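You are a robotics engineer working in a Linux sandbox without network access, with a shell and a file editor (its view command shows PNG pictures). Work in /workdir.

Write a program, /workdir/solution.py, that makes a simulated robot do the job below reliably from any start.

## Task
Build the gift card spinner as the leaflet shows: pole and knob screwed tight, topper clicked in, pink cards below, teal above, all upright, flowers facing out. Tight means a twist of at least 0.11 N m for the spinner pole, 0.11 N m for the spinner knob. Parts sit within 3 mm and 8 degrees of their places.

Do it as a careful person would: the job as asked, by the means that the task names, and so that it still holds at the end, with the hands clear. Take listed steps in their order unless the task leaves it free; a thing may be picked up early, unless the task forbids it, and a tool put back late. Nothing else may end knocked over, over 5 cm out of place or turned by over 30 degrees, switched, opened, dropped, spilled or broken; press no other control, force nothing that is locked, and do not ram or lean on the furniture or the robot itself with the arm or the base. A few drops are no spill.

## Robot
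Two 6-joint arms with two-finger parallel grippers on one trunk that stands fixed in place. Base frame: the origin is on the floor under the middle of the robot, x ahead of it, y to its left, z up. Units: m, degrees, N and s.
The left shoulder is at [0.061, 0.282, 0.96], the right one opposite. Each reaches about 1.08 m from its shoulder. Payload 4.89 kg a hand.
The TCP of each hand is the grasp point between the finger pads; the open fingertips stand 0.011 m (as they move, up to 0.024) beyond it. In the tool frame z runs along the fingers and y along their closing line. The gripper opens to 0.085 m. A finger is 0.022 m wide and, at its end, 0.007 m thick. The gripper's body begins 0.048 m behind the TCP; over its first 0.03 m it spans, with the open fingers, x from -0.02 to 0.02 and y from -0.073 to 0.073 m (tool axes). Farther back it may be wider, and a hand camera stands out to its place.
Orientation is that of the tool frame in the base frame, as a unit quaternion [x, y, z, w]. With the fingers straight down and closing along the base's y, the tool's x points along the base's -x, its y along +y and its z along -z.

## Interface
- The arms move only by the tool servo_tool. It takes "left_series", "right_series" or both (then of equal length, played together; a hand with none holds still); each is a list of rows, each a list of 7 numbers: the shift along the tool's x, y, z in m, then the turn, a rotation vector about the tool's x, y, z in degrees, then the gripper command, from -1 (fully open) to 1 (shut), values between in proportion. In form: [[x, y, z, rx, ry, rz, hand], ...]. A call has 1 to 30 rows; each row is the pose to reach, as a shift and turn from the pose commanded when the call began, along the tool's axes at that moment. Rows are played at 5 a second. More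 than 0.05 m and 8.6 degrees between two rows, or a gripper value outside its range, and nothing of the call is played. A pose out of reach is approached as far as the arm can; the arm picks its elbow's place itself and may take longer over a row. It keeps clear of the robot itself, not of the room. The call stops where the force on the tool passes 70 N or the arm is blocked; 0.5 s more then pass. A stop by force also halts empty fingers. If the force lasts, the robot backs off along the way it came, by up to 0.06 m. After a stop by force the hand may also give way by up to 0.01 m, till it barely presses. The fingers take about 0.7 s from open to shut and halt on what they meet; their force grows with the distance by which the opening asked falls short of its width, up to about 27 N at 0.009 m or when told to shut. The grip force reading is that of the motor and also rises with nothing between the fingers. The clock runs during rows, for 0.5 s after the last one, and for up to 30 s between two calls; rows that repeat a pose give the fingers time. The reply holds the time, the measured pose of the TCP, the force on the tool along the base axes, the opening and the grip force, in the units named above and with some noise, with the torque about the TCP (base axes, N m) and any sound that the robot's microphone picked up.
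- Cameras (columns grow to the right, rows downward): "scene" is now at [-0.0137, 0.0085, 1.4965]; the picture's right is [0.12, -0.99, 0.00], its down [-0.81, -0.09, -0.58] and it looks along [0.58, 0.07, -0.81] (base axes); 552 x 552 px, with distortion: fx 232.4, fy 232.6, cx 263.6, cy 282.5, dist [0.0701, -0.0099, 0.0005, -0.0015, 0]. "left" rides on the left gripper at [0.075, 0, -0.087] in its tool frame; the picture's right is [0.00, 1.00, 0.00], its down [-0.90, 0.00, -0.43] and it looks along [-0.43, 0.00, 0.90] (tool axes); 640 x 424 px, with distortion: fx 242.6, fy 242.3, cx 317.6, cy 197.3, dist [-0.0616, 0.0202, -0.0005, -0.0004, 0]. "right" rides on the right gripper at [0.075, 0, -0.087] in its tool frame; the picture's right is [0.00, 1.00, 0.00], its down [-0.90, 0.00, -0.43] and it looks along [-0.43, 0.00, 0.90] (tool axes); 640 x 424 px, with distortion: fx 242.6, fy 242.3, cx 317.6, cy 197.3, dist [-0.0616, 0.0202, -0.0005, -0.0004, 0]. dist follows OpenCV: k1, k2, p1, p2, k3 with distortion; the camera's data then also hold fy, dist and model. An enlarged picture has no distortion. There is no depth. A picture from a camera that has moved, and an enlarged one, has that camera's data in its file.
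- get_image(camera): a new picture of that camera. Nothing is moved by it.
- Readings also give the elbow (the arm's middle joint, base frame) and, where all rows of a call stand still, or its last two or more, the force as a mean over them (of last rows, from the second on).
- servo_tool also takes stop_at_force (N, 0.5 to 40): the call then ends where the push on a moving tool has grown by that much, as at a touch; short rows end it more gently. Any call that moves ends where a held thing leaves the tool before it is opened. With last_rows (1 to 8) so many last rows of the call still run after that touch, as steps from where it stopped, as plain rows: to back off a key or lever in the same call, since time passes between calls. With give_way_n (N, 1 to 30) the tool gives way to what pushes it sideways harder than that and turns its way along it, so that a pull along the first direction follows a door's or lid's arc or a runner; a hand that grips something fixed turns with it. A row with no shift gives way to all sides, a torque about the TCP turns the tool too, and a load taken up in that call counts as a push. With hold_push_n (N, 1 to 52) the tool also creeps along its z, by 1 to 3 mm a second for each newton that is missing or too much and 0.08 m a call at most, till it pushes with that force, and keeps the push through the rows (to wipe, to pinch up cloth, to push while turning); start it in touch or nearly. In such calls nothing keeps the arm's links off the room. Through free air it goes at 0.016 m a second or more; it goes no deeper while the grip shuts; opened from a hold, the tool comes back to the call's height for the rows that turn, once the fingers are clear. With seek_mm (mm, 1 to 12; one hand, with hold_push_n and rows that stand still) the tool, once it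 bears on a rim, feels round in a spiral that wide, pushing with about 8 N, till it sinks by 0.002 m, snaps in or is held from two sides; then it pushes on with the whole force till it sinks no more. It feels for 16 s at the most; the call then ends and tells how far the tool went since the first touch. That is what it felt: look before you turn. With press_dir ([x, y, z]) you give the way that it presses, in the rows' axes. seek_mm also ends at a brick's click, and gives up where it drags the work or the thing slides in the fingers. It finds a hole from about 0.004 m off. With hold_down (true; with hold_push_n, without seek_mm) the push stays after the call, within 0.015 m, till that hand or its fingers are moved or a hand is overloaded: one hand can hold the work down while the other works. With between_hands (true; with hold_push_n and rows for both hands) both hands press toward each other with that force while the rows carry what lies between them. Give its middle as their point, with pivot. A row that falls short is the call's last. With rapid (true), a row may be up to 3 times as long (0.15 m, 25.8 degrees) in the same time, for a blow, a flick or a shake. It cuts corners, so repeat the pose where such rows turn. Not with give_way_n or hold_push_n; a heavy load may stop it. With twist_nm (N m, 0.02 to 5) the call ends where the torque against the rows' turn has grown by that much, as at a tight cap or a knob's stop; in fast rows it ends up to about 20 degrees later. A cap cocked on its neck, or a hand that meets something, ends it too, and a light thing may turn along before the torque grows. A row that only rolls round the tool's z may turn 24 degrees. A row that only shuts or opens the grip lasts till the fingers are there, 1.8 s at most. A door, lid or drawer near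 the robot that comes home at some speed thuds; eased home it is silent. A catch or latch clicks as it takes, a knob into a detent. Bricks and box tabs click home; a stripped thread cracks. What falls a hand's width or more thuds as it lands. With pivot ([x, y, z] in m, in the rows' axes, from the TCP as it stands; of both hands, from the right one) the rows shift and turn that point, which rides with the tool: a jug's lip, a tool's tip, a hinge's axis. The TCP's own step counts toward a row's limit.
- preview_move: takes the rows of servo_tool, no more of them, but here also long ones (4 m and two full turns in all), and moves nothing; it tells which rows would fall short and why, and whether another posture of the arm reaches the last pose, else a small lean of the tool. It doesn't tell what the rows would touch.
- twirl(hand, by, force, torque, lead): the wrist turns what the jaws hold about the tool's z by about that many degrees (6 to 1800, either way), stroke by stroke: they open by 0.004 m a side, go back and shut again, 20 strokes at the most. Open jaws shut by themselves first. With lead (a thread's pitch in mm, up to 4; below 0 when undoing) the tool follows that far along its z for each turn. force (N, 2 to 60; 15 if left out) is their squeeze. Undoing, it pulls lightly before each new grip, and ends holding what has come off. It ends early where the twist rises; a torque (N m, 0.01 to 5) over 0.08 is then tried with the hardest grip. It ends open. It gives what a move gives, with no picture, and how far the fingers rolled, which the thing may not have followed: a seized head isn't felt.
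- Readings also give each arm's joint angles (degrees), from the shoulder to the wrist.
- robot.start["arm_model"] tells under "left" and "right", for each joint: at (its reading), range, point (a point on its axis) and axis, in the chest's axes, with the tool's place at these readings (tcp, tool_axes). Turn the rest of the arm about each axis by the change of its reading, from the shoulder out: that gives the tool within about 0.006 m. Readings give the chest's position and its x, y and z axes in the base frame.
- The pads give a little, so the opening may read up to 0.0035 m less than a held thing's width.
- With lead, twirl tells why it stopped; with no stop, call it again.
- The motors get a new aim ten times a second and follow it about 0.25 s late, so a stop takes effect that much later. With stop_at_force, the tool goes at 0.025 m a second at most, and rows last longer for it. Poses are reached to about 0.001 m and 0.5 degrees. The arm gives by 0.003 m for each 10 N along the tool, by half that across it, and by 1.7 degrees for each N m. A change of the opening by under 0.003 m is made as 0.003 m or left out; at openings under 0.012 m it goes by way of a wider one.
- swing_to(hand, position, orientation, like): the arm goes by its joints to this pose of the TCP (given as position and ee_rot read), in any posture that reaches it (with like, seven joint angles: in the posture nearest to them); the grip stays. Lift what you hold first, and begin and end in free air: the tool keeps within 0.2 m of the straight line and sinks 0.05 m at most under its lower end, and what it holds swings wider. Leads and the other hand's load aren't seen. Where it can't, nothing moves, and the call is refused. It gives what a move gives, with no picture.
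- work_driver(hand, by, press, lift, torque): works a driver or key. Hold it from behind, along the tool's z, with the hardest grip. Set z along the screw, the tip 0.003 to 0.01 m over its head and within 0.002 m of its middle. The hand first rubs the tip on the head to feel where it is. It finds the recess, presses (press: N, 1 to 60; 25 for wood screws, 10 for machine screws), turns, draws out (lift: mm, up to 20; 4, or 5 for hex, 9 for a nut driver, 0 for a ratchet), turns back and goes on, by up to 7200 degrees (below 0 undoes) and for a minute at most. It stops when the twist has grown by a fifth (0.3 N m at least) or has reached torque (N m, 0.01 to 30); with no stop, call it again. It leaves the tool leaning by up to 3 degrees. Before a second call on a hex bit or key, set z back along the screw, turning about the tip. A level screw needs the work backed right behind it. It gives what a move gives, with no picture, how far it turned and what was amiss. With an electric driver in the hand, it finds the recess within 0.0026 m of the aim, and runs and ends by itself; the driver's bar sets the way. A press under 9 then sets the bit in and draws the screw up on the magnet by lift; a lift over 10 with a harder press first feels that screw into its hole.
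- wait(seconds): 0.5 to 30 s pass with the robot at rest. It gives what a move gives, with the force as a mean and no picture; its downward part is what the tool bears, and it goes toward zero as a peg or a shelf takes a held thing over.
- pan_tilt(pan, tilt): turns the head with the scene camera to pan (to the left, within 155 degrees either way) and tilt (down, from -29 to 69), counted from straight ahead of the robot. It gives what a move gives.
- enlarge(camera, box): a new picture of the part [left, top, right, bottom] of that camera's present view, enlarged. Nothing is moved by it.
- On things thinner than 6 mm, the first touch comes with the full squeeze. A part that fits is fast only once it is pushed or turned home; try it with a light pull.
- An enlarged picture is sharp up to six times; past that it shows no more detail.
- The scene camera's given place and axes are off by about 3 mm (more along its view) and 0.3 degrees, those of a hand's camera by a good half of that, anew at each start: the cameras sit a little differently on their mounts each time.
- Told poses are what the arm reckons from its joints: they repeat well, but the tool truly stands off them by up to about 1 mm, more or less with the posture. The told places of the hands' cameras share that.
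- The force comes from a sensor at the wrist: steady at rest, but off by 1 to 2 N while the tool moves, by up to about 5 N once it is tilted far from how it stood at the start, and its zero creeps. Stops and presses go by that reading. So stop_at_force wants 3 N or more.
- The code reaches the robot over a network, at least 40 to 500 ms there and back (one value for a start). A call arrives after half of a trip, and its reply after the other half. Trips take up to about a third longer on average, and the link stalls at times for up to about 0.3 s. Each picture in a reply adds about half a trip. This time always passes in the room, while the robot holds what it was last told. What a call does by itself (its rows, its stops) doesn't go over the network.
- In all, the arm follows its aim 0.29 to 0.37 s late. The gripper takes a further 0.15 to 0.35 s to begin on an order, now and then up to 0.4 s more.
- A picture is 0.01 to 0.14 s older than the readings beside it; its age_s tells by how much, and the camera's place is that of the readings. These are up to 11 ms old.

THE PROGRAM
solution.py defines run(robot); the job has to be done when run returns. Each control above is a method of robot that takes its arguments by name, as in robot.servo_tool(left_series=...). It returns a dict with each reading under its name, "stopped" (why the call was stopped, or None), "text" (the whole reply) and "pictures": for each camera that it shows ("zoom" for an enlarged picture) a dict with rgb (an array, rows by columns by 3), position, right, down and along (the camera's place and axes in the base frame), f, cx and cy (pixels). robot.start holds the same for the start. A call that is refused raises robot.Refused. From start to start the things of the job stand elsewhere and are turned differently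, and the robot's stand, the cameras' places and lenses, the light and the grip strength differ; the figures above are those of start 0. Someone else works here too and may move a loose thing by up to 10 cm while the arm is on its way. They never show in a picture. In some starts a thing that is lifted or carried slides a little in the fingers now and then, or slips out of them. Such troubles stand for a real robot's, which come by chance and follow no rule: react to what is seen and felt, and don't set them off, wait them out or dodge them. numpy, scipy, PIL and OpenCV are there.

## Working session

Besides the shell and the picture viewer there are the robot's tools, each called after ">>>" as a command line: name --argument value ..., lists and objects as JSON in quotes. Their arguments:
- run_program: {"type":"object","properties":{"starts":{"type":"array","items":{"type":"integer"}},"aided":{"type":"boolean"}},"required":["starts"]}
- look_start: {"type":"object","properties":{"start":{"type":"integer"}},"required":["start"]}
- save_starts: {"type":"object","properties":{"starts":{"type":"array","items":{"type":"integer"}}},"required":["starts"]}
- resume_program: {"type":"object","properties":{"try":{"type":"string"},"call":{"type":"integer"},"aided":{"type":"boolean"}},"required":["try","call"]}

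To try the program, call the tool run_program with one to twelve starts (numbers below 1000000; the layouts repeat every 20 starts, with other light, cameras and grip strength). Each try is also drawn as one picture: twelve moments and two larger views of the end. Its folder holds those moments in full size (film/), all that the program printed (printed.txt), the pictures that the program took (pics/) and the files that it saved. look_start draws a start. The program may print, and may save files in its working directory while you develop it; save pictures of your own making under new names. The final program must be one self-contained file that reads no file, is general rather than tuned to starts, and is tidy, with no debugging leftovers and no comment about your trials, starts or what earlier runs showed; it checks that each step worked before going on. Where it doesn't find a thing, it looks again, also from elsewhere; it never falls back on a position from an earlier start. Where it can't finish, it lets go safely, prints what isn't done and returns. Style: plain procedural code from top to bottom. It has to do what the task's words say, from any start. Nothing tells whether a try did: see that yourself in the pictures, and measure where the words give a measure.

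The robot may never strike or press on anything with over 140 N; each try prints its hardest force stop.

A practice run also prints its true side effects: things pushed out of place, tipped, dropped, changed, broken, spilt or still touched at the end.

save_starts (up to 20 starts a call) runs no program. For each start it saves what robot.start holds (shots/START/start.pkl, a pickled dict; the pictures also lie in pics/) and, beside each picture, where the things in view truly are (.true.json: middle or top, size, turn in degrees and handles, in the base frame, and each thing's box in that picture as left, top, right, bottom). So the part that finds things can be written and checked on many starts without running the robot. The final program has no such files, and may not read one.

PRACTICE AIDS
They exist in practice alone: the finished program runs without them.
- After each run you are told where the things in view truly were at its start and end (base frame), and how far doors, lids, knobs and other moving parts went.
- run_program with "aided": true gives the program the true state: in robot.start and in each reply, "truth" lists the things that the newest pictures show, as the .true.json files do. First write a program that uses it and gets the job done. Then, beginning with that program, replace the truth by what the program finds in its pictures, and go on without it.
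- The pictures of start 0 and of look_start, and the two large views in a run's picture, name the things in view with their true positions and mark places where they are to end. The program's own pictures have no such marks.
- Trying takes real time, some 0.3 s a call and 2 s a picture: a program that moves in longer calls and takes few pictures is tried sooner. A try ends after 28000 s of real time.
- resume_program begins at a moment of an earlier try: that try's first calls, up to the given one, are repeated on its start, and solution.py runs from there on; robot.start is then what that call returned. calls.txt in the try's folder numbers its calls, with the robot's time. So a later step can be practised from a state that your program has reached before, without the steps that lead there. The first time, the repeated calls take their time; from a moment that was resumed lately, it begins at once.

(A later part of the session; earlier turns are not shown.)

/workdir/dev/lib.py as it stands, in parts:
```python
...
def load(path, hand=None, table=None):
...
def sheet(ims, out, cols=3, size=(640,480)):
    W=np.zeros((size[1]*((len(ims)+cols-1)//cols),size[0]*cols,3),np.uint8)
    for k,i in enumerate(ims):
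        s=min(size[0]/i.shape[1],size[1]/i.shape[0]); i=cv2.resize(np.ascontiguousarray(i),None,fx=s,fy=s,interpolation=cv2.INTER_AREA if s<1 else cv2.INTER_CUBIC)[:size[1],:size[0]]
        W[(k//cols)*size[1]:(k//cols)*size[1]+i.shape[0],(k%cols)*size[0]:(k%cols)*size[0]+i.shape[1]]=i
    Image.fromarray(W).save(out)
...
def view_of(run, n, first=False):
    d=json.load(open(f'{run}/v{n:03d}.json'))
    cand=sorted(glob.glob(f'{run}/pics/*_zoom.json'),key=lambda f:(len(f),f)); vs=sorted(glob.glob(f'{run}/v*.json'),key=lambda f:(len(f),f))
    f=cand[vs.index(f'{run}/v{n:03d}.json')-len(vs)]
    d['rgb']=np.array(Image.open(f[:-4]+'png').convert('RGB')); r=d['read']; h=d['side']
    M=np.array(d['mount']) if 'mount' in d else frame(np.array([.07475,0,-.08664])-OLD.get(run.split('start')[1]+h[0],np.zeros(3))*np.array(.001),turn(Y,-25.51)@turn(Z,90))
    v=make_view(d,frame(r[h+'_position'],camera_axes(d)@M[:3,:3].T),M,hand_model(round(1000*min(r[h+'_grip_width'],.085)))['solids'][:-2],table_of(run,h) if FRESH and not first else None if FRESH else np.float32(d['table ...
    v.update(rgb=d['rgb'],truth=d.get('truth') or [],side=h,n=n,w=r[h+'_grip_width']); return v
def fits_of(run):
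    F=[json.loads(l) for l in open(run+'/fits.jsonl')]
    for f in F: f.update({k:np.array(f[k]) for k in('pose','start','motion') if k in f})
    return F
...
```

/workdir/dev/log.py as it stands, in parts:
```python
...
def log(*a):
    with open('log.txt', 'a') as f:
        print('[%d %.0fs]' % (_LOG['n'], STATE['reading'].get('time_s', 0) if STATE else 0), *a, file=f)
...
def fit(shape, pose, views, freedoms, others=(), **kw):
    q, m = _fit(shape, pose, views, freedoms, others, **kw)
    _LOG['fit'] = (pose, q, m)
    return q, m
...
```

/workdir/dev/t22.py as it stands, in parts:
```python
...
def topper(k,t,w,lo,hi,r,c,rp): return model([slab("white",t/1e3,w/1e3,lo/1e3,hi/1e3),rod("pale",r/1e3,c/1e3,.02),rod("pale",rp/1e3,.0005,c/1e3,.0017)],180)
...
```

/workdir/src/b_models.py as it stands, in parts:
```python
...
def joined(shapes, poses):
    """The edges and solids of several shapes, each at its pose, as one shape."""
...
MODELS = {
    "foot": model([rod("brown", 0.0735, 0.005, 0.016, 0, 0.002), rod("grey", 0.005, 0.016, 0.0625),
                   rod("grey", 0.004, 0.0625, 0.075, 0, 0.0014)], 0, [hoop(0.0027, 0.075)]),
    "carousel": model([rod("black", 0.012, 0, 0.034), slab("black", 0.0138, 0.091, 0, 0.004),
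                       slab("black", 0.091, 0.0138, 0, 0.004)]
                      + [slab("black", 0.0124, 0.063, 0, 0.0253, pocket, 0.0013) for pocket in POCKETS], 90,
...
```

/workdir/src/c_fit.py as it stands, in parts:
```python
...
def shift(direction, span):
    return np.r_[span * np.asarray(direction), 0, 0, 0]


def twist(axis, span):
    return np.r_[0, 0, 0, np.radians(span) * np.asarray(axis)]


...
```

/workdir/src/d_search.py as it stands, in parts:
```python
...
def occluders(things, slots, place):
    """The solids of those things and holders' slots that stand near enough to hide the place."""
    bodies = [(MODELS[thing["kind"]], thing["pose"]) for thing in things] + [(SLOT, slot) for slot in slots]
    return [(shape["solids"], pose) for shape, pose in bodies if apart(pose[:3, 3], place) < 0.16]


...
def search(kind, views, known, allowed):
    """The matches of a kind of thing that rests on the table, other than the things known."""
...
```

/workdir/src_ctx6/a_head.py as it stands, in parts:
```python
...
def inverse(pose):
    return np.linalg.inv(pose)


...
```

```bash
cd /workdir; export OMP_NUM_THREADS=1 OPENBLAS_NUM_THREADS=1; cat dev/show.py; python3 dev/show.py 018_start67 512 513 518 519; cat src/c_fit.py src/c_aview.py
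```

```text
# show.py run n n n ... : the views with the fits made on them
exec(open('/workdir/dev/lib.py').read())
ims=[]
for a in sys.argv[1:]:
    if '_' in a: run='runs/'+a; F=fits_of(run); continue
    n=int(a); v=view_of(run,n); last={}
    for f in F:
        if n in f['views']:
            for i in f['which']: last[i]=(f['before'][i]['kind'],np.array(f['motion'])@np.array(f['before'][i]['pose']))
    im=np.ascontiguousarray(draw(v,list(last.values()),2,None,1.25)); cv2.putText(im,f'{run[9:]} {n}',(5,40),0,1.3,(255,255,255),3); ims.append(im)
c=min(3,len(ims)) if len(ims)!=4 else 2
sheet(ims,'m.png',c,(600,440) if c>2 else (860,600))
# ---------------------------------------------------------------- fitting models to pictures

def project(view, points):
    local = apply(view["into"], points)
    return local[..., :2] * (view["f"] / np.maximum(local[..., 2:], 0.01)) + view["centre"]


def lookup(image, pixels):
    """The image's values at pixels, given as rows by columns by (u, v)."""
    return cv2.remap(image, pixels.astype(np.float32), None, cv2.INTER_LINEAR, borderMode=cv2.BORDER_REPLICATE)


def in_picture(view, pixels, border=3):
    return np.all((pixels > border) & (pixels < np.array(view["image"].shape[1::-1]) - 1 - border), axis=-1)


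def on_show(view, pixels):
    return in_picture(view, pixels) & (lookup(view["past fingers"], pixels / 4) > 0.99)


def hidden(points, eye, solids, pose=np.eye(4), behind=False):
    """Which points have one of the solids before them (or, with behind, anywhere on their line of sight)."""
    back = inverse(pose)
    eye = apply(back, eye)
    rays = apply(back, points) - eye
    result = np.zeros(len(rays), bool)
    limit = 9 if behind else 1 - 0.0015 / np.linalg.norm(rays, axis=1)
    for planes in solids:
        rates = planes[:, :3] @ rays.T + 1e-12
        shares = -(planes @ [*eye, 1] + 0.0001)[:, None] / rates
        enter = np.where(rates < 0, shares, 0).max(0)
        result |= (enter < np.where(rates > 0, shares, 9).min(0)) & (enter < limit)
    return result


def outline(shape, pose, view, others=()):
    """The model's edges that the view can show: points, directions, outward normals, lengths, on the rim or not."""
    eye = apply(inverse(pose), view["pose"][:3, 3])
    sight = eye - shape["points"]
    sight /= np.linalg.norm(sight, axis=1)[:, None]
    facing_a, facing_b = np.sum(shape["face_a"] * sight, 1), np.sum(shape["face_b"] * sight, 1)
    contour = (facing_a > 0) != (facing_b > 0)
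    pixel = np.linalg.norm(eye - shape["middle"]) / view["f"]
    keep = np.flatnonzero(contour | (shape["coarsest"] > pixel) & (facing_a > 0.1) & (facing_b > 0.1))
    keep = keep[~hidden(shape["points"][keep], eye, shape["solids"])]
    points = apply(pose, shape["points"][keep])
    seen = in_picture(view, project(view, points))
    for solids, place in (view["hand"], *others):
        if seen.any():
            seen[seen] = ~hidden(points[seen], view["pose"][:3, 3], solids, place)
    keep, points = keep[seen], points[seen]
    out = np.cross(shape["along"][keep], sight[keep])
    foreshortening = np.linalg.norm(out, axis=1) + 1e-9
    out *= (np.sign(np.sum(out * (shape["face_a"] + shape["face_b"])[keep], 1) + 1e-9) / foreshortening)[:, None]
    rim = contour[keep] & ~hidden(shape["points"][keep] + 0.0015 * out, eye, shape["solids"], behind=True)
    return {"points": points, "along": shape["along"][keep] @ pose[:3, :3].T, "out": out @ pose[:3, :3].T,
            "length": shape["length"][keep] * foreshortening, "rim": rim, "colour": shape["colour"][keep]}


def edge_profiles(edges, view, offsets):
    """How much the picture looks like each edge, at each offset along the edge's normal."""
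    across = edges["points"][:, None] + offsets[:, None] * edges["out"][:, None]
    pixels = [project(view, across + slide * edges["along"][:, None] * edges["length"][:, None, None])
              for slide in (0, -0.4, -0.2, 0.2, 0.4)]
    colours = sum(lookup(view["image"], p) for p in pixels) / len(pixels)
    light = colours.mean(2)
    light_weight = np.where(edges["rim"], np.array(list(COLOURS.values()))[edges["colour"]], 1)
    colours -= ((1 - light_weight[:, None]) * light)[..., None]
    pixel = np.linalg.norm(edges["points"].mean(0) - view["pose"][:3, 3]) / view["f"]
    step = offsets[1] - offsets[0]
    width = max(1.2 * pixel, 0.0003, 0.8 * step) / step
    slope = np.linalg.norm(ndimage.gaussian_filter1d(colours, width, axis=1, order=1), axis=2) * width
    level = 0.25 + ndimage.gaussian_filter1d(light, 3 * width, axis=1)
    strength = slope / (slope + level * (0.01 + 0.02 * light_weight[:, None]))
    strength *= (slope / (ndimage.maximum_filter1d(slope, 2 * int(2 * width) + 1, axis=1) + 1e-6)) ** 3
    likeness = sum(lookup(view["colours"][colour], pixels[0]) * (edges["colour"] == i)[:, None]
                   for i, colour in enumerate(COLOURS) if i in edges["colour"])
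    gap = int(max(2.5 * pixel, 0.001) / step + 1)
    inside, outside = (ndimage.shift(likeness, (0, way * gap), order=0, mode="nearest") for way in (1, -1))
    return strength * np.where(edges["rim"][:, None], 0.3 + 0.7 * inside * (1 - 0.5 * outside), 0.6)


def moved(pose, middle, motion):
    """The pose after a shift (motion[:3]) and a turn about the middle (motion[3:], in radians)."""
    axes = cv2.Rodrigues(np.array(motion[3:]))[0]
    return frame(middle + motion[:3] - axes @ middle, axes) @ pose


def shift(direction, span):
    return np.r_[span * np.asarray(direction), 0, 0, 0]


def twist(axis, span):
    return np.r_[0, 0, 0, np.radians(span) * np.asarray(axis)]


def solve_edges(profiles, offsets, rates, weights, amounts, widths):
    """The amounts of motion that bring the edges onto the nearest peaks in their profiles."""
    before, level, after = profiles[:, :-2], profiles[:, 1:-1], profiles[:, 2:]
    rows, columns = np.nonzero((level > before) & (level >= after) & (level > 0.05))
    before, level, after = before[rows, columns], level[rows, columns], after[rows, columns]
    peaks = offsets[columns + 1] + (offsets[1] - offsets[0]) * (after - before) / (4 * level - 2 * (before + after))
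    for width in widths:
        misses = peaks - rates[rows] @ amounts
        near = level ** 2 * np.exp(-0.5 * (misses / width) ** 2)
        trust = weights[rows] * near ** 2 / (np.bincount(rows, near)[rows] + 1e-9)
        pulls = rates[rows].T * trust
        amounts = amounts + np.linalg.solve(pulls @ rates[rows] + 1e-10 * np.eye(len(amounts)), pulls @ misses)
    return amounts


def fit_round(shape, pose, views, freedoms, others, count):
    """The best few poses within the freedoms at which the model's edges lie on the pictures', each with its mark."""
    middle = apply(pose, shape["middle"])
    parts = [(view, outline(shape, pose, view, others)) for view in views]
    parts = [(view, edges) for view, edges in parts if len(edges["points"]) > 5]
    if not parts:
        return [(pose, 0.0)]
    rates = np.vstack([np.c_[edges["out"], np.cross(edges["points"] - middle, edges["out"])] @ freedoms.T
                       for _, edges in parts])
    weights = np.concatenate([edges["length"] * np.where(edges["colour"] == PALE, 0.4, 1) for _, edges in parts])
    weights /= weights.sum()
    offsets = np.linspace(-1, 1, 81) * (np.linalg.norm(rates, axis=1).max() + 0.002)
    step = offsets[1] - offsets[0]
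    profiles = np.vstack([edge_profiles(edges, view, offsets) for view, edges in parts])

    def mark(table, amounts):
        return table[np.arange(len(rates)), np.clip(np.rint(amounts @ rates.T / step + 40), 0, 80).astype(int)] @ weights

    ticks = np.linspace(-1, 1, {1: 41, 2: 31, 3: 13, 4: 9, 5: 7, 6: 5}[len(freedoms)])
    trials = np.stack(np.meshgrid(*[ticks] * len(freedoms)), -1)
    blur = max(0.3 * (ticks[1] - ticks[0]) * np.linalg.norm(rates, axis=1).mean(), step)
    marks = mark(ndimage.gaussian_filter1d(profiles, blur / step, axis=1), trials) * (1 - 0.03 * np.sum(trials ** 2, -1))
    peaks = marks == ndimage.maximum_filter(marks, 3)
    solutions = [solve_edges(profiles, offsets, rates, weights, trial, np.geomspace(2 * blur, max(step, 0.0003), 10))
                 for trial in trials[peaks][np.argsort(-marks[peaks])[:count]]]
    profiles = ndimage.maximum_filter1d(profiles, 2 * int(0.0004 / step) + 1, axis=1)
    return [(moved(pose, middle, amounts @ freedoms), float(mark(profiles, amounts))) for amounts in solutions]


def fit(shape, pose, views, freedoms, others=(), rounds=3, rivals=1):
    """Moves the model within the freedoms (shifts and twists) onto the pictures. Gives its pose and a mark, 0 to 1."""
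    results = [(pose, 0.0)]
    for i in range(rounds):
        results = [result for pose, _ in results
                   for result in fit_round(shape, pose, views, np.array(freedoms) / 3 ** i, others, 1 if i else rivals)]
        results = sorted(results, key=lambda result: -result[1])[:rivals if i < 2 else 1]
    return results[0]


# ---------------------------------------------------------------- pictures

def colour_maps(image):
    """How much each pixel looks like each material. The image is divided by the table's colour."""
    logs = np.log(cv2.GaussianBlur(image, (0, 0), 0.8) + 0.03)
    light, red, blue = logs.mean(2), logs[..., 0] - logs[..., 1], logs[..., 2] - logs[..., 1]
    grey = expit((blue - 0.15) / 0.03) * expit((red + 0.45) / 0.04) * expit((-0.02 - red) / 0.03)
    bright = 0.6 * expit((light - 0.25) / 0.08) + 0.4 * expit((light + 0.35) / 0.08)
    return {"grey": grey, "white": grey * bright, "black": grey * expit(-(light + 0.1) / 0.1),
            "pink": expit(red / 0.03) * expit((blue - 0.3) / 0.04), "teal": expit((-0.5 - red) / 0.05),
            "brown": expit((red - 0.06) / 0.02) * expit((0.22 - blue) / 0.03),
            "pale": expit((0.1 - np.abs(red)) / 0.03) * expit((0.18 - np.abs(blue + 0.03)) / 0.03)}


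def make_view(picture, tool, mount, hand_solids, table_colour):
    rgb, camera = picture["rgb"].astype(np.float32), tool @ mount
    view = {"f": picture["f"], "centre": np.array([picture["cx"], picture["cy"]]), "pose": camera,
            "into": inverse(camera), "tool": tool, "hand": (hand_solids, tool), "image": rgb}
    columns, rows = np.meshgrid(np.arange(0, rgb.shape[1] + 4, 4), np.arange(0, rgb.shape[0] + 4, 4))
    rays = np.c_[(np.c_[columns.ravel(), rows.ravel()] - view["centre"]) / view["f"], np.ones(rows.size)]
    covered = hidden(apply(view["pose"], rays), view["pose"][:3, 3], *view["hand"]).reshape(rows.shape)
    view["past fingers"] = np.float32(~ndimage.binary_dilation(covered))
    if table_colour is None:
        pixels = project(view, np.concatenate(np.meshgrid(np.linspace(0.65, 0.95), np.linspace(-0.3, 0.3), TABLE), 2))
        table_colour = np.median(lookup(rgb, pixels)[on_show(view, pixels)], axis=0)
    view.update(table_colour=table_colour, image=rgb / table_colour)
    view["colours"] = colour_maps(view["image"])
    return view
```

View /workdir/m.png

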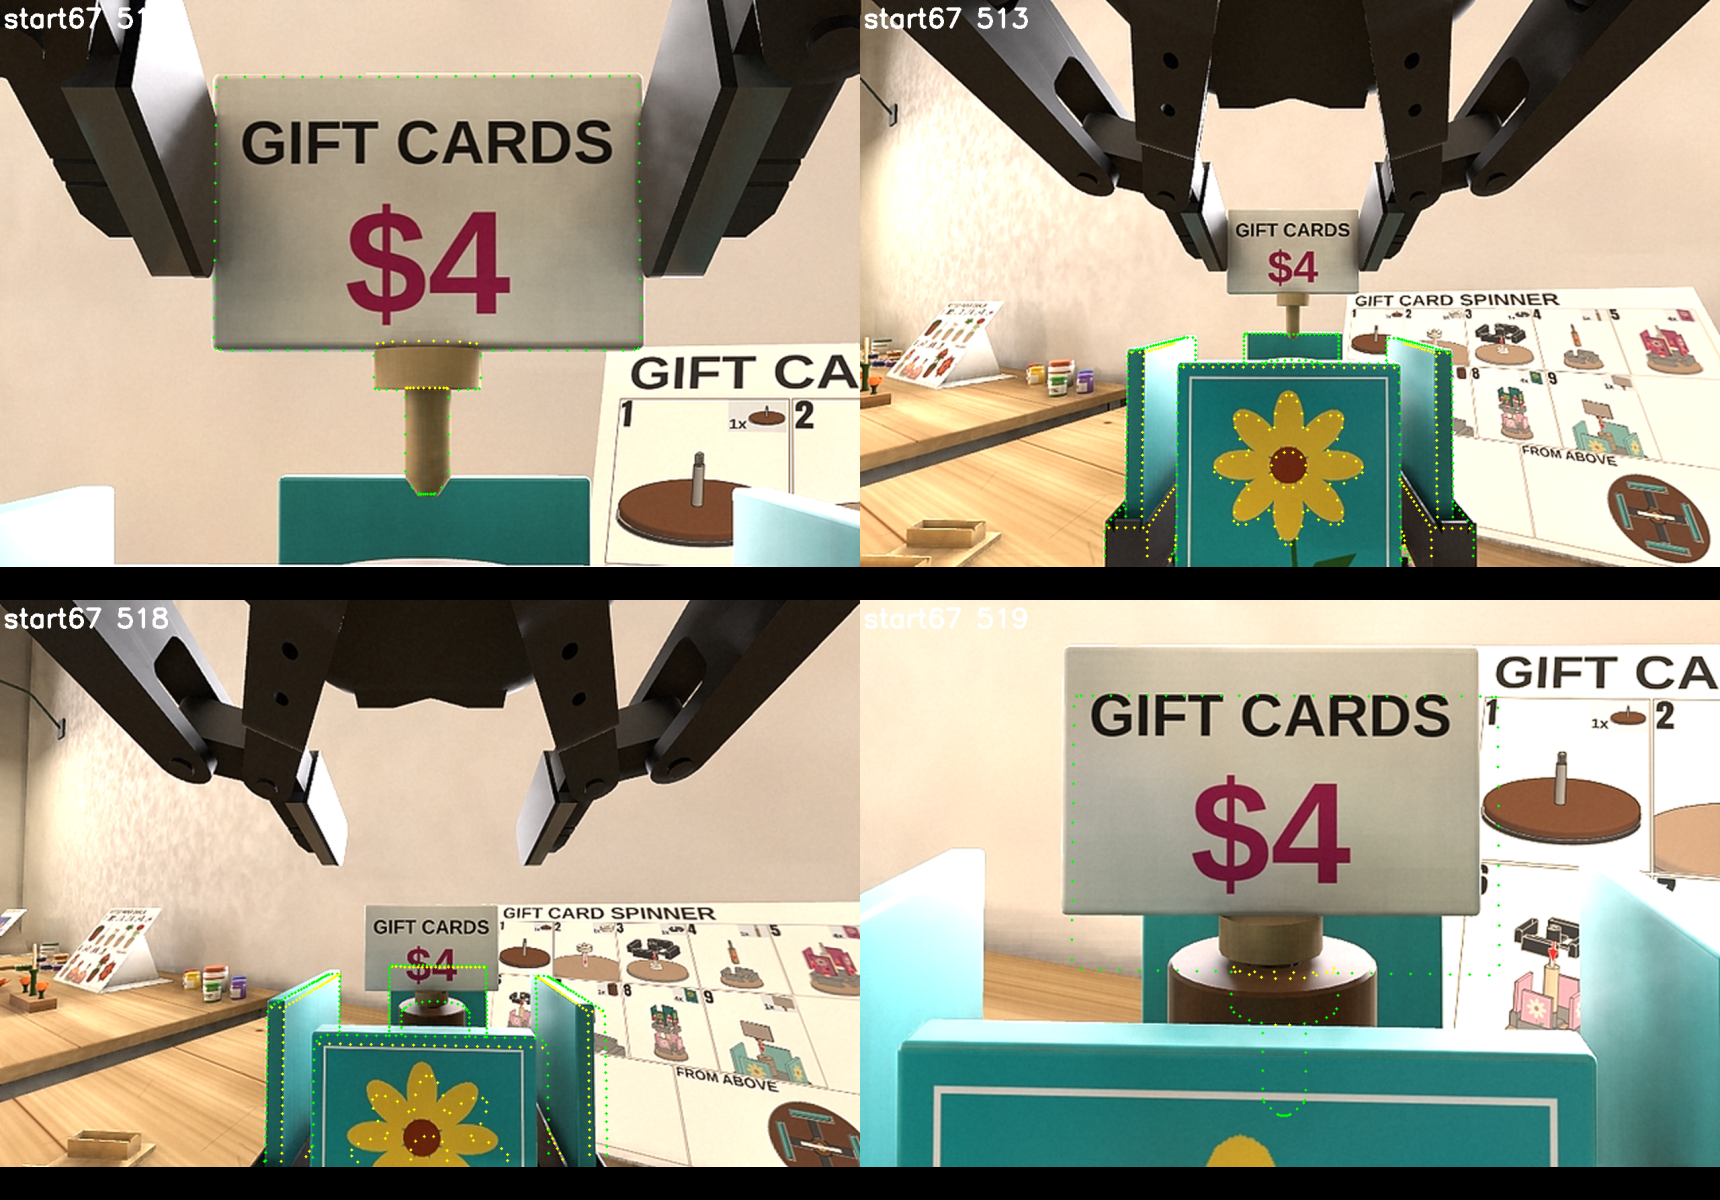

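```bash
cd /workdir; export OMP_NUM_THREADS=1 OPENBLAS_NUM_THREADS=1; cat dev/lib.py | head -70; cat src/f_move.py
```

```text
import glob, json, sys, time
from PIL import Image
for _f in sorted(glob.glob('/workdir/src/*.py')):
    exec(compile(open(_f).read(), _f, 'exec'))
np.set_printoptions(precision=4, suppress=True, linewidth=160)
NAMES={'spinner foot':'foot','bearing ring':'ring','card carousel':'carousel','spinner pole':'pole','spinner knob':'knob','price topper':'topper','gift card pack':'card','slotted card holder':'holder'}
def load(path, hand=None, table=None):
    d=json.load(open(path+'.json')); d['rgb']=np.array(Image.open(path+'.png').convert('RGB'))
    if 'read' in d:
        r=d['read']
        hand=hand or min(HANDS,key=lambda h:np.linalg.norm(np.array(r[h+'_position'])-d['position']))
        tool=frame(r[hand+'_position'],Rotation.from_quat(r[hand+'_ee_rot']).as_matrix()); w=r[hand+'_grip_width']
    else: tool=frame([0,0,5]); w=.085
    v=make_view(d,tool,w,table); v['rgb']=d['rgb']; v['truth']=d.get('truth') or []; v['name']=path; v['side']=hand; v['w']=w
    return v
def tpose(t, kind=None):
    kind=kind or NAMES[t['name']]; c=np.array(t['centre']); yaw=t['yaw']
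    if kind in('card','pink','teal'): return frame([c[0],c[1],c[2]-.038],turn(Z,yaw-90))
    if kind=='holder': return frame([c[0],c[1],TABLE],turn(Z,yaw-90))
    if t['tilt']<10: return frame([c[0],c[1],t['foot_top_z'][0]],turn(Z,yaw))
    if kind=='knob': R=turn(Z,yaw+180)@turn(Y,90); return frame(c-R@[0,0,.018],R)
    if kind=='topper': R=turn(Z,yaw-90)@turn(Y,96); return frame(c-R@[0,0,.0275],R)
def draw(v, items, sc=2, crop=None, gain=1.0):
    im=np.clip(v['rgb'].astype(np.float32)*gain,0,255).astype(np.uint8)
    im=cv2.resize(im,None,fx=sc,fy=sc,interpolation=cv2.INTER_CUBIC); allp=[]
    for kind,pose in items:
        e=outline(MODELS[kind],pose,v,[(MODELS[k]['solids'],p) for k,p in items if p is not pose])
        if not len(e['points']): continue
        p=(project(v,e['points'])+.5)*sc-.5; allp.append(p)
        for q,r in zip(p,e['rim']): cv2.circle(im,(int(round(q[0])),int(round(q[1]))),2,(0,255,0) if r else (255,255,0),-1)
    if crop and allp:
        p=np.vstack(allp); lo=np.maximum(p.min(0)-crop,0).astype(int); hi=(p.max(0)+crop).astype(int); im=im[lo[1]:hi[1],lo[0]:hi[0]]
    return im[::-1,::-1]
def sheet(ims, out, cols=3, size=(640,480)):
    W=np.zeros((size[1]*((len(ims)+cols-1)//cols),size[0]*cols,3),np.uint8)
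    for k,i in enumerate(ims):
        s=min(size[0]/i.shape[1],size[1]/i.shape[0]); i=cv2.resize(np.ascontiguousarray(i),None,fx=s,fy=s,interpolation=cv2.INTER_AREA if s<1 else cv2.INTER_CUBIC)[:size[1],:size[0]]
        W[(k//cols)*size[1]:(k//cols)*size[1]+i.shape[0],(k%cols)*size[0]:(k%cols)*size[0]+i.shape[1]]=i
    Image.fromarray(W).save(out)
FRESH=True
@functools.cache
def table_of(run,h):
    for f in sorted(glob.glob(f'{run}/v???.json')):
        if json.load(open(f))['side']==h: return view_of(run,int(f[-8:-5]),True)['table_colour']
def view_of(run, n, first=False):
    d=json.load(open(f'{run}/v{n:03d}.json'))
    cand=sorted(glob.glob(f'{run}/pics/*_zoom.json'),key=lambda f:(len(f),f)); vs=sorted(glob.glob(f'{run}/v*.json'),key=lambda f:(len(f),f))
    f=cand[vs.index(f'{run}/v{n:03d}.json')-len(vs)]
    d['rgb']=np.array(Image.open(f[:-4]+'png').convert('RGB')); r=d['read']; h=d['side']
    M=np.array(d['mount']) if 'mount' in d else frame(np.array([.07475,0,-.08664])-OLD.get(run.split('start')[1]+h[0],np.zeros(3))*np.array(.001),turn(Y,-25.51)@turn(Z,90))
    v=make_view(d,frame(r[h+'_position'],camera_axes(d)@M[:3,:3].T),M,hand_model(round(1000*min(r[h+'_grip_width'],.085)))['solids'][:-2],table_of(run,h) if FRESH and not first else None if FRESH else np.float32(d['table']))
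    v.update(rgb=d['rgb'],truth=d.get('truth') or [],side=h,n=n,w=r[h+'_grip_width']); return v
def fits_of(run):
    F=[json.loads(l) for l in open(run+'/fits.jsonl')]
    for f in F: f.update({k:np.array(f[k]) for k in('pose','start','motion') if k in f})
    return F
def ruled(im, x0, y0, px, step=5):
    im=np.ascontiguousarray(np.clip(im,0,255).astype(np.uint8))
    for x in range(int(np.ceil(x0)),int(x0+im.shape[1]/px)+1):
        u=int((x-x0)*px); cv2.line(im,(u,0),(u,im.shape[0] if x%step==0 else 8),(255,0,0),1)
        if x%step==0: cv2.putText(im,str(x),(u+2,24),0,.5,(0,255,0),1)
    for y in range(int(np.ceil(y0)),int(y0+im.shape[0]/px)+1):
        u=int((y-y0)*px); cv2.line(im,(0,u),(im.shape[1] if y%step==0 else 8,u),(255,0,0),1)
        if y%step==0: cv2.putText(im,str(y),(10,u-2),0,.5,(0,255,0),1)
    return im
OLD={'0l':(-.2,.91,-1.4),'0r':(1.93,.05,-1.3),'3l':(2.6,.35,-1.48),'3r':(1.53,.79,-1.9),'7l':(2.65,.67,-1.8),'7r':(-1.5,.18,3.9),'8l':(1.5,1.7,.23),'8r':(-.45,.65,.5),'12l':(-.57,-1.1,1.27),'12r':(-.48,.07,3.2),'10l':(1.28,-1.16,-1.2),'10r':(.92,.28,1.8)}
import pickle
def restore(run,n):
    STATE.clear(); STATE.update(refuted=[],variants=itertools.cycle((0,1,-1))); STATE.update(pickle.load(open(f'/workdir/runs/{run}/s{n:03d}.pkl','rb')))
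# ---------------------------------------------------------------- moving and looking

def call(control, **arguments):
    reply = getattr(STATE["robot"], control)(**arguments)
    if "left_position" in reply:
        STATE["reading"] = reply
    return reply


def tool_of(hand):
    reading = STATE["reading"]
    return frame(reading[hand + "_position"], Rotation.from_quat(reading[hand + "_ee_rot"]).as_matrix())


def width_of(hand):
    return min(STATE["reading"][hand + "_grip_width"], WIDE)


def load_of(hand):
    """The shape of what the hand holds, and its pose in the tool frame."""
    for thing in things_that_are("held"):
        if thing["hand"] == hand:
            return MODELS[thing["kind"]], thing["held"]
    return None


def play(hand, poses, **options):
    """Moves the tool through the poses. Gives the reason if the robot stopped on the way."""
    start, command = tool_of(hand), 1 - 2 * STATE[hand]["opening"] / WIDE
    while poses:
        count = 30 if len(poses) <= 23 else 20
        steps = [inverse(start) @ pose for pose in poses[:count]]
        rows = [[*step[:3, 3], *Rotation.from_matrix(step[:3, :3]).as_rotvec(degrees=True), command] for step in steps]
        stopped = call("servo_tool", **{hand + "_series": np.array(rows).tolist()}, **options)["stopped"]
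        if stopped:
            return stopped
        start, poses = poses[:count][-1], poses[count:]
    return None


def follow(hand, poses):
    """Moves through the poses and comes to rest at the last. After a push the arm is under tension, and the first
    move falls short by as much; so what is left is made up once."""
    goal = poses[-1]
    for _ in range(2):
        stopped = play(hand, poses + [goal] * 2)
        if stopped:
            raise Trouble(f"the {hand} hand was stopped: {stopped}")
        if np.linalg.norm(tool_of(hand)[:3, 3] - goal[:3, 3]) < 0.012:
            return
        poses = between(hand, tool_of(hand), goal, 0.01)
    raise Trouble(f"the {hand} hand fell short of its goal")


def glide(hand, goal, step=0.03):
    follow(hand, between(hand, tool_of(hand), goal, step))


def creep(hand, goal, force=5):
    """Moves slowly toward the goal. Gives the reason if the tool met something on the way."""
    start = tool_of(hand)
    rows = int(np.linalg.norm(goal[:3, 3] - start[:3, 3]) / 0.003) + 1
    return play(hand, [frame(place, goal[:3, :3]) for place in np.linspace(start[:3, 3], goal[:3, 3], rows + 1)[1:]]
                + [goal], stop_at_force=force)


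def travel(hand, goal):
    other = "left" if hand == "right" else "right"
    if apart(tool_of(other)[:3, 3], parking(other)[:3, 3]) > 0.02 and not np.allclose(goal, parking(hand)):
        travel(other, parking(other))
    follow(hand, route(hand, tool_of(hand), goal, width_of(hand), load_of(hand)))


def parking(hand):
    return tool_pose([0.42, 0.5 * HANDS[hand], 1.08])


def set_opening(hand, opening):
    STATE[hand]["opening"] = min(opening, WIDE)
    play(hand, [tool_of(hand)])


def raised(pose, height):
    return frame(height * Z) @ pose


def camera_axes(picture):
    return Rotation.from_matrix(np.transpose([picture["right"], picture["down"], picture["along"]])).as_matrix()


def look(hand, points=None):
    """An enlarged picture that takes in the points, or all that is seen before the fingers."""
    state, box, load = STATE[hand], [106, 0, 534, 284], load_of(hand)
    solids = hand_model(round(width_of(hand) * 1000))["solids"][:-2]
    if points is None:
        solids = solids + ([planes @ inverse(load[1]) for planes in load[0]["solids"]] if load else [])
    else:
        pixels = project({**state["lens"], "into": inverse(tool_of(hand) @ state["mount"])}, points)
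        middle = np.clip((pixels.min(0) + pixels.max(0)) / 2, [54, 36], [586, 388])
        half = np.maximum(0.55 * np.ptp(pixels, axis=0) + 12, [54, 36])
        box = [int(value) for value in np.clip([*middle - half, *middle + half], 0, [640, 424] * 2)]
    picture = call("enlarge", camera=hand, box=box)["pictures"]["zoom"]
    tool = frame(tool_of(hand)[:3, 3], camera_axes(picture) @ state["mount"][:3, :3].T)
    view = make_view(picture, tool, state["mount"], solids, state["table colour"])
    state["table colour"] = view["table_colour"]
    return view


def look_at(hand, *things):
    for thing in things_that_are("held"):
        thing["pose"] = tool_of(thing["hand"]) @ thing["held"]
    return look(hand, np.vstack([apply(thing["pose"], MODELS[thing["kind"]]["probes"]) for thing in things]))
```

```bash
cd /workdir; export OMP_NUM_THREADS=1 OPENBLAS_NUM_THREADS=1; cat dev/replay.py | head -40; cat > dev/t30.py <<'E'
exec(open('/workdir/dev/lib.py').read())
run='runs/018_start67'; F=fits_of(run); f=[f for f in F if 518 in f['views']][0]
v=view_of(run,518)
ths=[dict(kind=b['kind'],pose=np.array(b['pose'])) for b in f['before']]
sel=[ths[i] for i in f['which']]; oth=[t for i,t in enumerate(ths) if i not in f['which']]
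pose=sel[0]['pose']; shape=joined([MODELS[t['kind']] for t in sel],[inverse(pose)@t['pose'] for t in sel])
others=occluders(oth,[],pose[:3,3])
for name,fr,r in (('xy8',[shift(X,.008),shift(Y,.008)],3),('xy2',[shift(X,.002),shift(Y,.002)],3),('xyz4',[shift(X,.004),shift(Y,.004),shift(Z,.004)],5),('tilt',[shift(X,.004),shift(Y,.004),twist(X,1),twist(Y,1)],5)):
    p,m=fit(shape,pose,[v],fr,others,rounds=4,rivals=r); print(name,(p[:3,3]-pose[:3,3])*1000,Rotation.from_matrix(p[:3,:3]@pose[:3,:3].T).as_rotvec(degrees=True),m)
d=json.load(open(run+'/v518.json')); print({k:v for k,v in d.items() if k not in('truth','read','mount')}); print([ (t['name'],t['centre'],t['yaw'],t['tilt']) for t in d['truth']]); r=d['read']; print(r['right_position'],r['right_ee_rot'],r['right_joint angles'])
d=json.load(open(run+'/v513.json'));r=d['read']; print(r['right_position'],r['right_ee_rot'],r['right_joint angles'])
E
python3 dev/t30.py
```

```text
# replay.py mode kinds run... : re-runs the recorded close measurements with the present code; prints those that miss the truth
exec(open('/workdir/dev/lib.py').read())
mode,kinds=sys.argv[1],sys.argv[2].split(','); V=int(__import__('os').environ.get('V',0))
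def truth_err(v,t):
    k=t['kind']; P=t['pose']; tr=[x for x in v['truth'] if NAMES.get(x['name'])==('card' if k in CARDS else k)]
    if not tr: return None
    mid=middle_of(k,P); x=min(tr,key=lambda x:np.linalg.norm(x['centre']-mid)); e=np.array(x['centre'])-mid; e[2]+={'foot':.003}.get(k,0)
    dy=wrap(x['yaw']-heading(P[:3,1] if k in CARDS or k=='topper' else P[:3,0]),MODELS[k]['period'] or 180) if MODELS[k]['period'] else 0
    return 1000*e,dy,x['tilt']-np.degrees(np.arccos(min(1,P[2,2]))) if k!='knob' else 0
R=[]; t0=time.time()
for run in sys.argv[3:]:
    run='runs/'+run; seen=set()
    for f in fits_of(run):
        b=f['before'][f['first']]; n=f['views'][0]; fr=np.array(f['freedoms'])
        if n in seen or len(f['views'])>1: continue
        seen.add(n)
        m={'held':'held','built':'built'}.get(b['state']) or ('seat' if b['pose'][2][3]>.755 and b['kind'] not in('knob',) or b['pose'][2][3]>.8 else 'loose')
        if m!=mode or (b['kind'] not in kinds and kinds!=['all']): continue
        v=view_of(run,n)
        STATE.update(things=[dict(x,pose=np.array(x['pose'])) for x in f['before']],slots=[np.array(s) for s in f['slots']]); t=STATE['things'][f['first']]
        look_at=lambda *a:v; marks=[]
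        _m=measure
        def measure(*a,**k): r=_m(*a,**k); marks.append(round(r,2)); return r
        try:
            if m=='held': t.update(hand=v['side'],held=inverse(v['tool'])@t['pose']); check_hold(t)
            elif m=='loose': measure([t],[v],list(fr))
            elif m=='built':
                C=[x for x in STATE['things'] if x['state']=='built' and x['kind']=='carousel']
                for x in STATE['things']:
                    if x['state']=='built' and x['kind'] in CARDS: x['host']=min(C,key=lambda c:abs(c['pose'][2,3]-x['pose'][2,3]))
                sight_spinner(v); t=(spinner_parts()[:1]+sorted(C,key=lambda c:c['pose'][2,3]))[-1]
            elif m=='seat':
                _s=sight_spinner; sight_spinner=lambda v:None
                try: marks.append(height_off_seat(dict(thing=t,hand=v['side'],host={'pose':t['pose']},seat=np.eye(4))))
                finally: sight_spinner=_s
        except Trouble as e: marks.append(str(e))
        measure=_m
        r=truth_err(v,t)
        if r is None: continue
        e,dy,dt=r; R.append([np.linalg.norm(e[:2]),abs(e[2]),abs(dy),max(x for x in marks if isinstance(x,float))])
xy8 [-2.3054 -3.108   0.    ] [0. 0. 0.] 0.3670635997796796
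xy2 [-0.064   0.0905  0.    ] [0. 0. 0.] 0.36982481762759173
xyz4 [-0.0251  0.1018  1.3593] [0. 0. 0.] 0.4933939923697421
tilt [-4.074  -0.9409  0.0094] [-0.3126  1.203   0.0005] 0.44360636498025613
{'position': [0.5706, -0.0812, 0.993], 'right': [-0.4546, 0.8907, -0.0016], 'down': [-0.0268, -0.0119, 0.9996], 'along': [0.8903, 0.4544, 0.0293], 'f': 230.0, 'cx': 317.7, 'cy': 196.2, 'age_s': 0.036, 'side': 'right', 'table': [171.03125, 134.49609375, 88.84375], 'call': 518}
[('spinner foot', [0.685, -0.022, 0.777], -18.0, 0), ('bearing ring', [0.684, -0.022, 0.762], 82.0, 0), ('card carousel', [0.685, -0.022, 0.9], -155.0, 0), ('gift card pack', [0.729, 0.005, 0.81], 120.0, 0), ('gift card pack', [0.659, 0.023, 0.81], -151.0, 0), ('gift card pack', [0.64, -0.048, 0.81], -60.0, 0), ('gift card pack', [0.71, -0.067, 0.81], 29.0, 0), ('card carousel', [0.684, -0.022, 0.785], -60.0, 0), ('gift card pack', [0.638, -0.043, 0.925], -66.0, 0), ('gift card pack', [0.733, -0.001, 0.925], 114.0, 0), ('gift card pack', [0.708, -0.068, 0.925], 25.0, 0), ('gift card pack', [0.664, 0.026, 0.925], -155.0, 0), ('spinner pole', [0.685, -0.022, 0.866], -130.0, 0), ('spinner knob', [0.685, -0.022, 0.936], 148.0, 0), ('price topper', [0.685, -0.022, 0.969], 117.0, 0), ('sign block', [0.83, -0.255, 0.751], -90.0, 0)]
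[0.6678, -0.0299, 1.0271] [-0.196, 0.814, 0.127, 0.531] [19.7, 27.4, 0.0, 113.4, 206.9, 83.3, -3.0]
[0.6679, -0.03, 1.0092] [-0.182, 0.819, 0.116, 0.531] [20.7, 29.5, 0.0, 113.5, 208.8, 86.2, -1.8]
```

```bash
cd /workdir; for r in runs/01[4-8]_start*; do [ -f $r/log.txt ] || continue; python3 - $r <<'E'
import sys,re
r=sys.argv[1]; H={};S={};P=[]
for l in open(r+'/log.txt'):
    m=re.search(r'fit (\w+) topper v(\d+) \(([\d.]+) (-?[\d.]+) ([\d.]+) .* mark ([\d.]+)',l)
    if m:
        if m[1]=='held': H[m[2]]=max(H.get(m[2],0),float(m[6]))
        elif float(m[5])>.92: S[m[2]]=max(S.get(m[2],0),float(m[6]))
    m=re.search(r'CARRY topper.*SPINNER.* p(-?[\d.]+)\)',l)
    if m: P.append(m[1])
if H: print(r[5:],P,'held',list(H.values()),'seat',list(S.values()))
E
done; sed -n 1,173p src/b_models.py | grep -n -i -A14 "def topper\|^COLOURS"
```

```text
014_start3 ['56.0', '-0.1'] held [0.34, 0.41] seat [0.35, 0.34]
014_start7 ['66.0', '0.2'] held [0.36, 0.33] seat [0.34, 0.31]
014_start8 ['56.0', '0.1', '-0.1', '0.1'] held [0.34, 0.53] seat [0.36, 0.34, 0.34, 0.33]
014_start9 ['36.0', '-0.0', '0.0', '-0.0'] held [0.45, 0.44] seat [0.41, 0.43, 0.33, 0.36]
015_start0 ['66.0'] held [0.55, 0.42] seat [0.4, 0.31]
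015_start11 ['46.0'] held [0.39] seat [0.47, 0.51]
015_start12 ['46.0'] held [0.39] seat [0.3, 0.31, 0.34, 0.33, 0.33, 0.33, 0.31, 0.32, 0.34]
015_start13 ['45.9'] held [0.57] seat [0.56, 0.56]
015_start2 ['56.0', '46.2'] held [0.63, 0.42, 0.38, 0.42, 0.43] seat [0.27, 0.28, 0.29, 0.33, 0.34, 0.33, 0.33, 0.31]
015_start6 ['45.8'] held [0.57, 0.6, 0.51] seat [0.47, 0.43]
016_start10 ['46.0'] held [0.6, 0.56, 0.42] seat [0.59, 0.72]
016_start34 ['56.0'] held [0.63, 0.38] seat [0.46, 0.62]
016_start35 ['-56.0'] held [0.67] seat [0.73, 0.72]
016_start36 ['46.0'] held [0.39] seat [0.53, 0.64]
016_start37 ['-56.0'] held [0.67, 0.62] seat [0.74, 0.73]
016_start38 ['46.0'] held [0.4] seat [0.52, 0.73]
016_start39 ['46.0'] held [0.71, 0.65, 0.46] seat [0.48, 0.78]
016_start4 ['-56.0'] held [0.61, 0.74] seat [0.75, 0.73]
017_start47 ['66.0'] held [0.45] seat [0.43, 0.68]
017_start48 ['56.0'] held [0.41] seat [0.47, 0.66]
017_start52 ['56.0'] held [0.39] seat [0.44, 0.61]
017_start53 ['56.0'] held [0.41] seat [0.49, 0.67]
018_start61 ['46.0', '56.0'] held [0.42] seat [0.42, 0.74]
018_start62 ['56.0', '-56.0'] held [0.64, 0.71] seat [0.74, 0.73]
018_start63 ['66.0'] held [0.43] seat [0.43, 0.7]
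018_start64 ['46.0', '-32.0'] held [0.65, 0.83] seat [0.79, 0.69]
018_start65 ['56.0'] held [0.63, 0.4] seat [0.38, 0.69]
018_start66 ['56.0'] held [0.7, 0.48] seat [0.45, 0.77]
018_start67 ['66.0', '49.2'] held [0.43] seat [0.24, 0.24]
4:COLOURS = {"grey": 0.6, "white": 0.5, "black": 0.6, "pink": 0.3, "teal": 0.3, "brown": 0.12, "pale": 1.0}
5-# Pale wood is much like the table, so its edges count less.
6-PALE = list(COLOURS).index("pale")
7-
8-
9-def edge_samples(start, end, face_a, face_b, coarsest, colour):
10-    """Points along an edge, with its direction, the normals of its two faces, the length that each stands for, and
11-    the size of the coarsest pixels that show it where it is not on the outline."""
12-    length = np.linalg.norm(end - start)
13-    count = max(1, round(length / 0.0025))
14-    return [[*(start + (end - start) * share), *(end - start) / length, *face_a, *face_b, coarsest, length / count,
15-             list(COLOURS).index(colour)] for share in (np.arange(count) + 0.5) / count]
16-
17-
18-def line(face, corners, coarsest=1.0):
```

```bash
cd /workdir; sed -n 18,173p src/b_models.py
```

```text
def line(face, corners, coarsest=1.0):
    """A line that shows on a face, such as the rim of a hole."""
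    return [sample for start, end in itertools.pairwise(np.array(corners))
            for sample in edge_samples(start, end, face, face, coarsest, "grey")]


def hoop(radius, height, face=Z):
    return line(face, circle(radius, height)[np.arange(-1, 24)])


def convex(colour, corners):
    hull = ConvexHull(corners)
    normals, samples = hull.equations[:, :3], []
    for i, (triangle, neighbours) in enumerate(zip(hull.simplices, hull.neighbors)):
        for k, j in enumerate(neighbours):
            if j > i and normals[i] @ normals[j] < 0.9999:
                start, end = hull.points[np.delete(triangle, k)]
                samples += edge_samples(start, end, normals[i], normals[j], normals[i] @ normals[j] < 0.5, colour)
    return {"planes": np.unique(hull.equations.round(7), axis=0), "corners": hull.points[hull.vertices],
            "samples": samples, "colour": colour}


def circle(radius, height, count=24):
    angles = np.linspace(0, 2 * np.pi, count, endpoint=False)
    radius *= 3 / (2 + np.cos(angles[1] / 2))
    return np.c_[radius * np.cos(angles), radius * np.sin(angles), np.full(count, height)]


def rod(colour, radius, low, high, bevel_low=0.0, bevel_high=0.0):
    rings = {(radius - bevel_low, low), (radius, low + bevel_low), (radius, high - bevel_high),
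             (radius - bevel_high, high)}
    return convex(colour, np.vstack([circle(*ring, 64 if radius > 0.05 else 24) for ring in sorted(rings)]))


def slab(colour, depth, width, low, high, pose=np.eye(4), flare=0.0):
    return convex(colour, apply(pose, [(i * (depth + more) / 2, j * (width + more) / 2, z) for i in (-1, 1)
                                       for j in (-1, 1) for z, more in ((low, 0), (high, flare))]))


def model(pieces, period=360, lines=(), probe_step=0.007):
    """The period is the turn about its z after which the thing has the same shape; 0 if it is round.
    Its edges serve to fit it to pictures; its probes and planes serve to measure gaps."""
    samples = np.vstack([piece["samples"] for piece in pieces] + list(lines))
    points, solids = samples[:, :3], [piece["planes"] for piece in pieces]
    probes = np.vstack([points[np.unique(np.floor(points / probe_step), axis=0, return_index=True)[1]]]
                       + [piece["corners"][::1 + len(piece["corners"]) // 24] for piece in pieces])
    low, high = points.min(0), points.max(0)
    return {"points": points, "along": samples[:, 3:6], "face_a": samples[:, 6:9], "face_b": samples[:, 9:12],
            "coarsest": samples[:, 12], "length": samples[:, 13], "colour": samples[:, 14].astype(int),
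            "pieces": pieces, "solids": solids, "planes": np.vstack(solids), "probes": probes,
            "starts": np.cumsum([0] + [len(planes) for planes in solids[:-1]]), "period": period,
            "middle": (low + high) / 2, "radius": np.linalg.norm(points - (low + high) / 2, axis=1).max()}


def joined(shapes, poses):
    """The edges and solids of several shapes, each at its pose, as one shape."""
    pairs = list(zip(shapes, poses))
    whole = {key: np.concatenate([shape[key] for shape in shapes]) for key in ("coarsest", "length", "colour")}
    for key in ("along", "face_a", "face_b"):
        whole[key] = np.vstack([shape[key] @ pose[:3, :3].T for shape, pose in pairs])
    whole["points"] = np.vstack([apply(pose, shape["points"]) for shape, pose in pairs])
    whole["solids"] = [planes @ inverse(pose) for shape, pose in pairs for planes in shape["solids"]]
    return {**whole, "middle": apply(poses[0], shapes[0]["middle"])}


def distances(shape, pose, points):
    """How far the points are outside a shape, at least; below 0 inside."""
    heights = apply(inverse(pose), points) @ shape["planes"][:, :3].T + shape["planes"][:, 3]
    return np.maximum.reduceat(heights, shape["starts"], axis=1).min(1)


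def gap(shape_a, pose_a, shape_b, pose_b):
    rough = (np.linalg.norm(apply(pose_a, shape_a["middle"]) - apply(pose_b, shape_b["middle"]))
             - shape_a["radius"] - shape_b["radius"])
    if rough > 0.03:
        return rough
    return min(distances(shape_a, pose_a, apply(pose_b, shape_b["probes"])).min(),
               distances(shape_b, pose_b, apply(pose_a, shape_a["probes"])).min())


def flower():
    """The lines of the flower on a card's face."""
    petal = np.array([(0, 3.4, 8.5), (0, 3.7, 12), (0, 2.8, 15.5), (0, 1.3, 17.8), (0, 0, 18.5)]) / 1000
    shapes = [petal * [1, side, 1] @ turn(X, angle) for angle in range(0, 360, 45) for side in (1, -1)]
    heart = circle(0.0045, 0, 12)[np.arange(-1, 12), ::-1]
    return [line(X, corners + [0.003, 0, 0.051], 0.0005) for corners in shapes + [heart]]


POCKETS = [frame(axes=turn(Z, 90 * i)) @ frame([0.0517, 0, 0]) for i in range(4)]
MODELS = {
    "foot": model([rod("brown", 0.0735, 0.005, 0.016, 0, 0.002), rod("grey", 0.005, 0.016, 0.0625),
                   rod("grey", 0.004, 0.0625, 0.075, 0, 0.0014)], 0, [hoop(0.0027, 0.075)]),
    "carousel": model([rod("black", 0.012, 0, 0.034), slab("black", 0.0138, 0.091, 0, 0.004),
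                       slab("black", 0.091, 0.0138, 0, 0.004)]
                      + [slab("black", 0.0124, 0.063, 0, 0.0253, pocket, 0.0013) for pocket in POCKETS], 90,
                      [hoop(0.00525, 0.033), hoop(0.00625, 0.034)]),
    "pink": model([slab("pink", 0.0053, 0.0551, 0.0003, 0.076)], 180, flower()),
    "teal": model([slab("teal", 0.0053, 0.0551, 0.0003, 0.076)], 180, flower()),
    "topper": model([slab("white", 0.0055, 0.0551, 0.0195, 0.0549), rod("pale", 0.007, 0.0143, 0.02),
                     rod("pale", 0.0028, 0.0005, 0.0143, 0.0017)], 180),
    "ring": model([rod("white", 0.015, 0, 0.012, 0.0006, 0.0006)], 0,
                  [hoop(0.00525, 0.011), hoop(0.00625, 0.012), hoop(0.0147, 0.0117)]),
    "pole": model([rod("pale", 0.0124, 0, 0.08), rod("grey", 0.005, 0.08, 0.1145),
                   rod("grey", 0.004, 0.1145, 0.127, 0, 0.0014)], 0, [hoop(0.0027, 0.127)]),
    "block": model([slab("brown", 0.044, 0.044, 0, 0.022)], 90),
    "knob": model([rod("brown", 0.0138, 0, 0.036, 0.0006, 0.0006)], 0),
}
SLOT = model([slab("pale", 0.046, 0.08, -0.008, 0), slab("pale", 0.014, 0.065, 0, 0.016)])
CARDS = ("pink", "teal")
COUNTS = {"foot": 1, "carousel": 2, "pink": 4, "teal": 4, "topper": 1, "ring": 1, "pole": 1, "knob": 1, "block": 1}

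# The ways in which a thing can rest: its turn about its y, the height of its origin over the table, the turn about
# the vertical after which it looks the same, and the colour and height of the section by which it is searched for.
STANCES = {
    "foot": [(0, 0, 0, "brown", 0.012)],
    "carousel": [(0, 0, 90, "black", 0.02), (90, 0.0585, 360, "black", 0.11)],
    "pink": [(0, 0.008, 180, "pink", 0.077), (0, 0, 180, "pink", 0.069), (90, 0.003, 180, "pink", 0.003)],
    "teal": [(0, 0.008, 180, "teal", 0.077), (0, 0, 180, "teal", 0.069), (90, 0.003, 180, "teal", 0.003)],
    "topper": [(96, 0.0085, 360, "white", 0.005)],
    "ring": [(0, 0, 0, "white", 0.008), (90, 0.015, 180, "white", 0.015)],
    "pole": [(0, 0, 0, "pale", 0.04), (90, 0.0125, 360, "grey", 0.0125)],
    "block": [(0, 0, 90, "brown", 0.015)],
    "knob": [(90, 0.014, 180, "brown", 0.014), (0, 0, 0, "brown", 0.02), (180, 0.036, 0, "brown", 0.02)],
}


# The edges of the wide open finger pads that the hand's camera sees, in the tool frame.
PAD_LINES = [(X, [(11, 43.55, -26), (11, 43.55, 7), (11, 48.55, 7), (11, 48.55, -26)]),
             (X, [(11, 52.1, -27), (11, 52.1, -6)]), (-Y, [(-7, 42.5, 11.4), (6, 42.5, 11.4)]),
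             (-Y, [(10.4, 42.5, 6), (10.4, 42.5, -25.9), (-11.35, 42.5, -25.9), (-11.35, 42.5, 7)])]
PADS = model([slab("black", 0.04, 0.076, -0.085, -0.048) | {"samples": np.zeros((0, 15))}],
             lines=[line(face * mirror, np.array(corners) * mirror / 1000)
                    for face, corners in PAD_LINES for mirror in ([1, 1, 1], [1, -1, 1])])


def finger_tip(opening):
    """How far the fingertips stand beyond the TCP."""
    return np.sqrt(0.05715 ** 2 - (opening / 2 - 0.005) ** 2) - 0.0328


@functools.cache
def hand_model(millimetres):
    """The gripper at an opening, in the tool frame. The last two pieces, neck and camera, are never in view."""
    inner, tip = millimetres / 2000, finger_tip(millimetres / 1000)
    pad = [(inner, tip - 0.04), (inner + 0.018, tip - 0.04), (inner + 0.0075, tip), (inner, tip)]
    links = [(0.004, -0.08), (0.06, -0.08), (max(0.062, inner + 0.031), -0.055), (inner + 0.022, tip - 0.034),
             (inner + 0.007, tip - 0.034)]
    palm = [(x * half, y * 0.038, z) for half, z in ((0.02, -0.085), (0.02, -0.06), (0.004, -0.048))
            for x in (-1, 1) for y in (-1, 1)]
    pieces = [convex("black", [(x, side * y, z) for y, z in section for x in (-half, half)])
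              for section, half in ((pad, 0.011), (links, 0.02)) for side in (1, -1)] + [convex("black", palm)]
    camera = frame([0.075, 0, -0.087], turn(Y, -25.6))
    return model(pieces + [rod("black", 0.04, -0.22, -0.078), slab("black", 0.048, 0.048, -0.03, 0.003, camera)],
                 probe_step=0.05)
```

```bash
cd /workdir; export OMP_NUM_THREADS=1 OPENBLAS_NUM_THREADS=1; cat > dev/t31.py <<'E'
exec(open('/workdir/dev/lib.py').read())
import re
ims=[]
for r in sorted(glob.glob('runs/01[6-8]_start*'))+sorted(glob.glob('runs/015_start*')):
    if not glob.glob(r+'/log.txt'): continue
    ns=[int(m) for m in re.findall(r'fit held topper v(\d+)',open(r+'/log.txt').read())]
    if not ns: continue
    n=ns[-1]; v=view_of(r,n); im=np.ascontiguousarray(v['rgb'][::-1,::-1]); cv2.putText(im,r[7:],(5,40),0,1.3,(255,0,0),3); ims.append(im)
sheet(ims[:24],'m.png',6,(300,210))
E
python3 dev/t31.py
```

```text
(no output)
```

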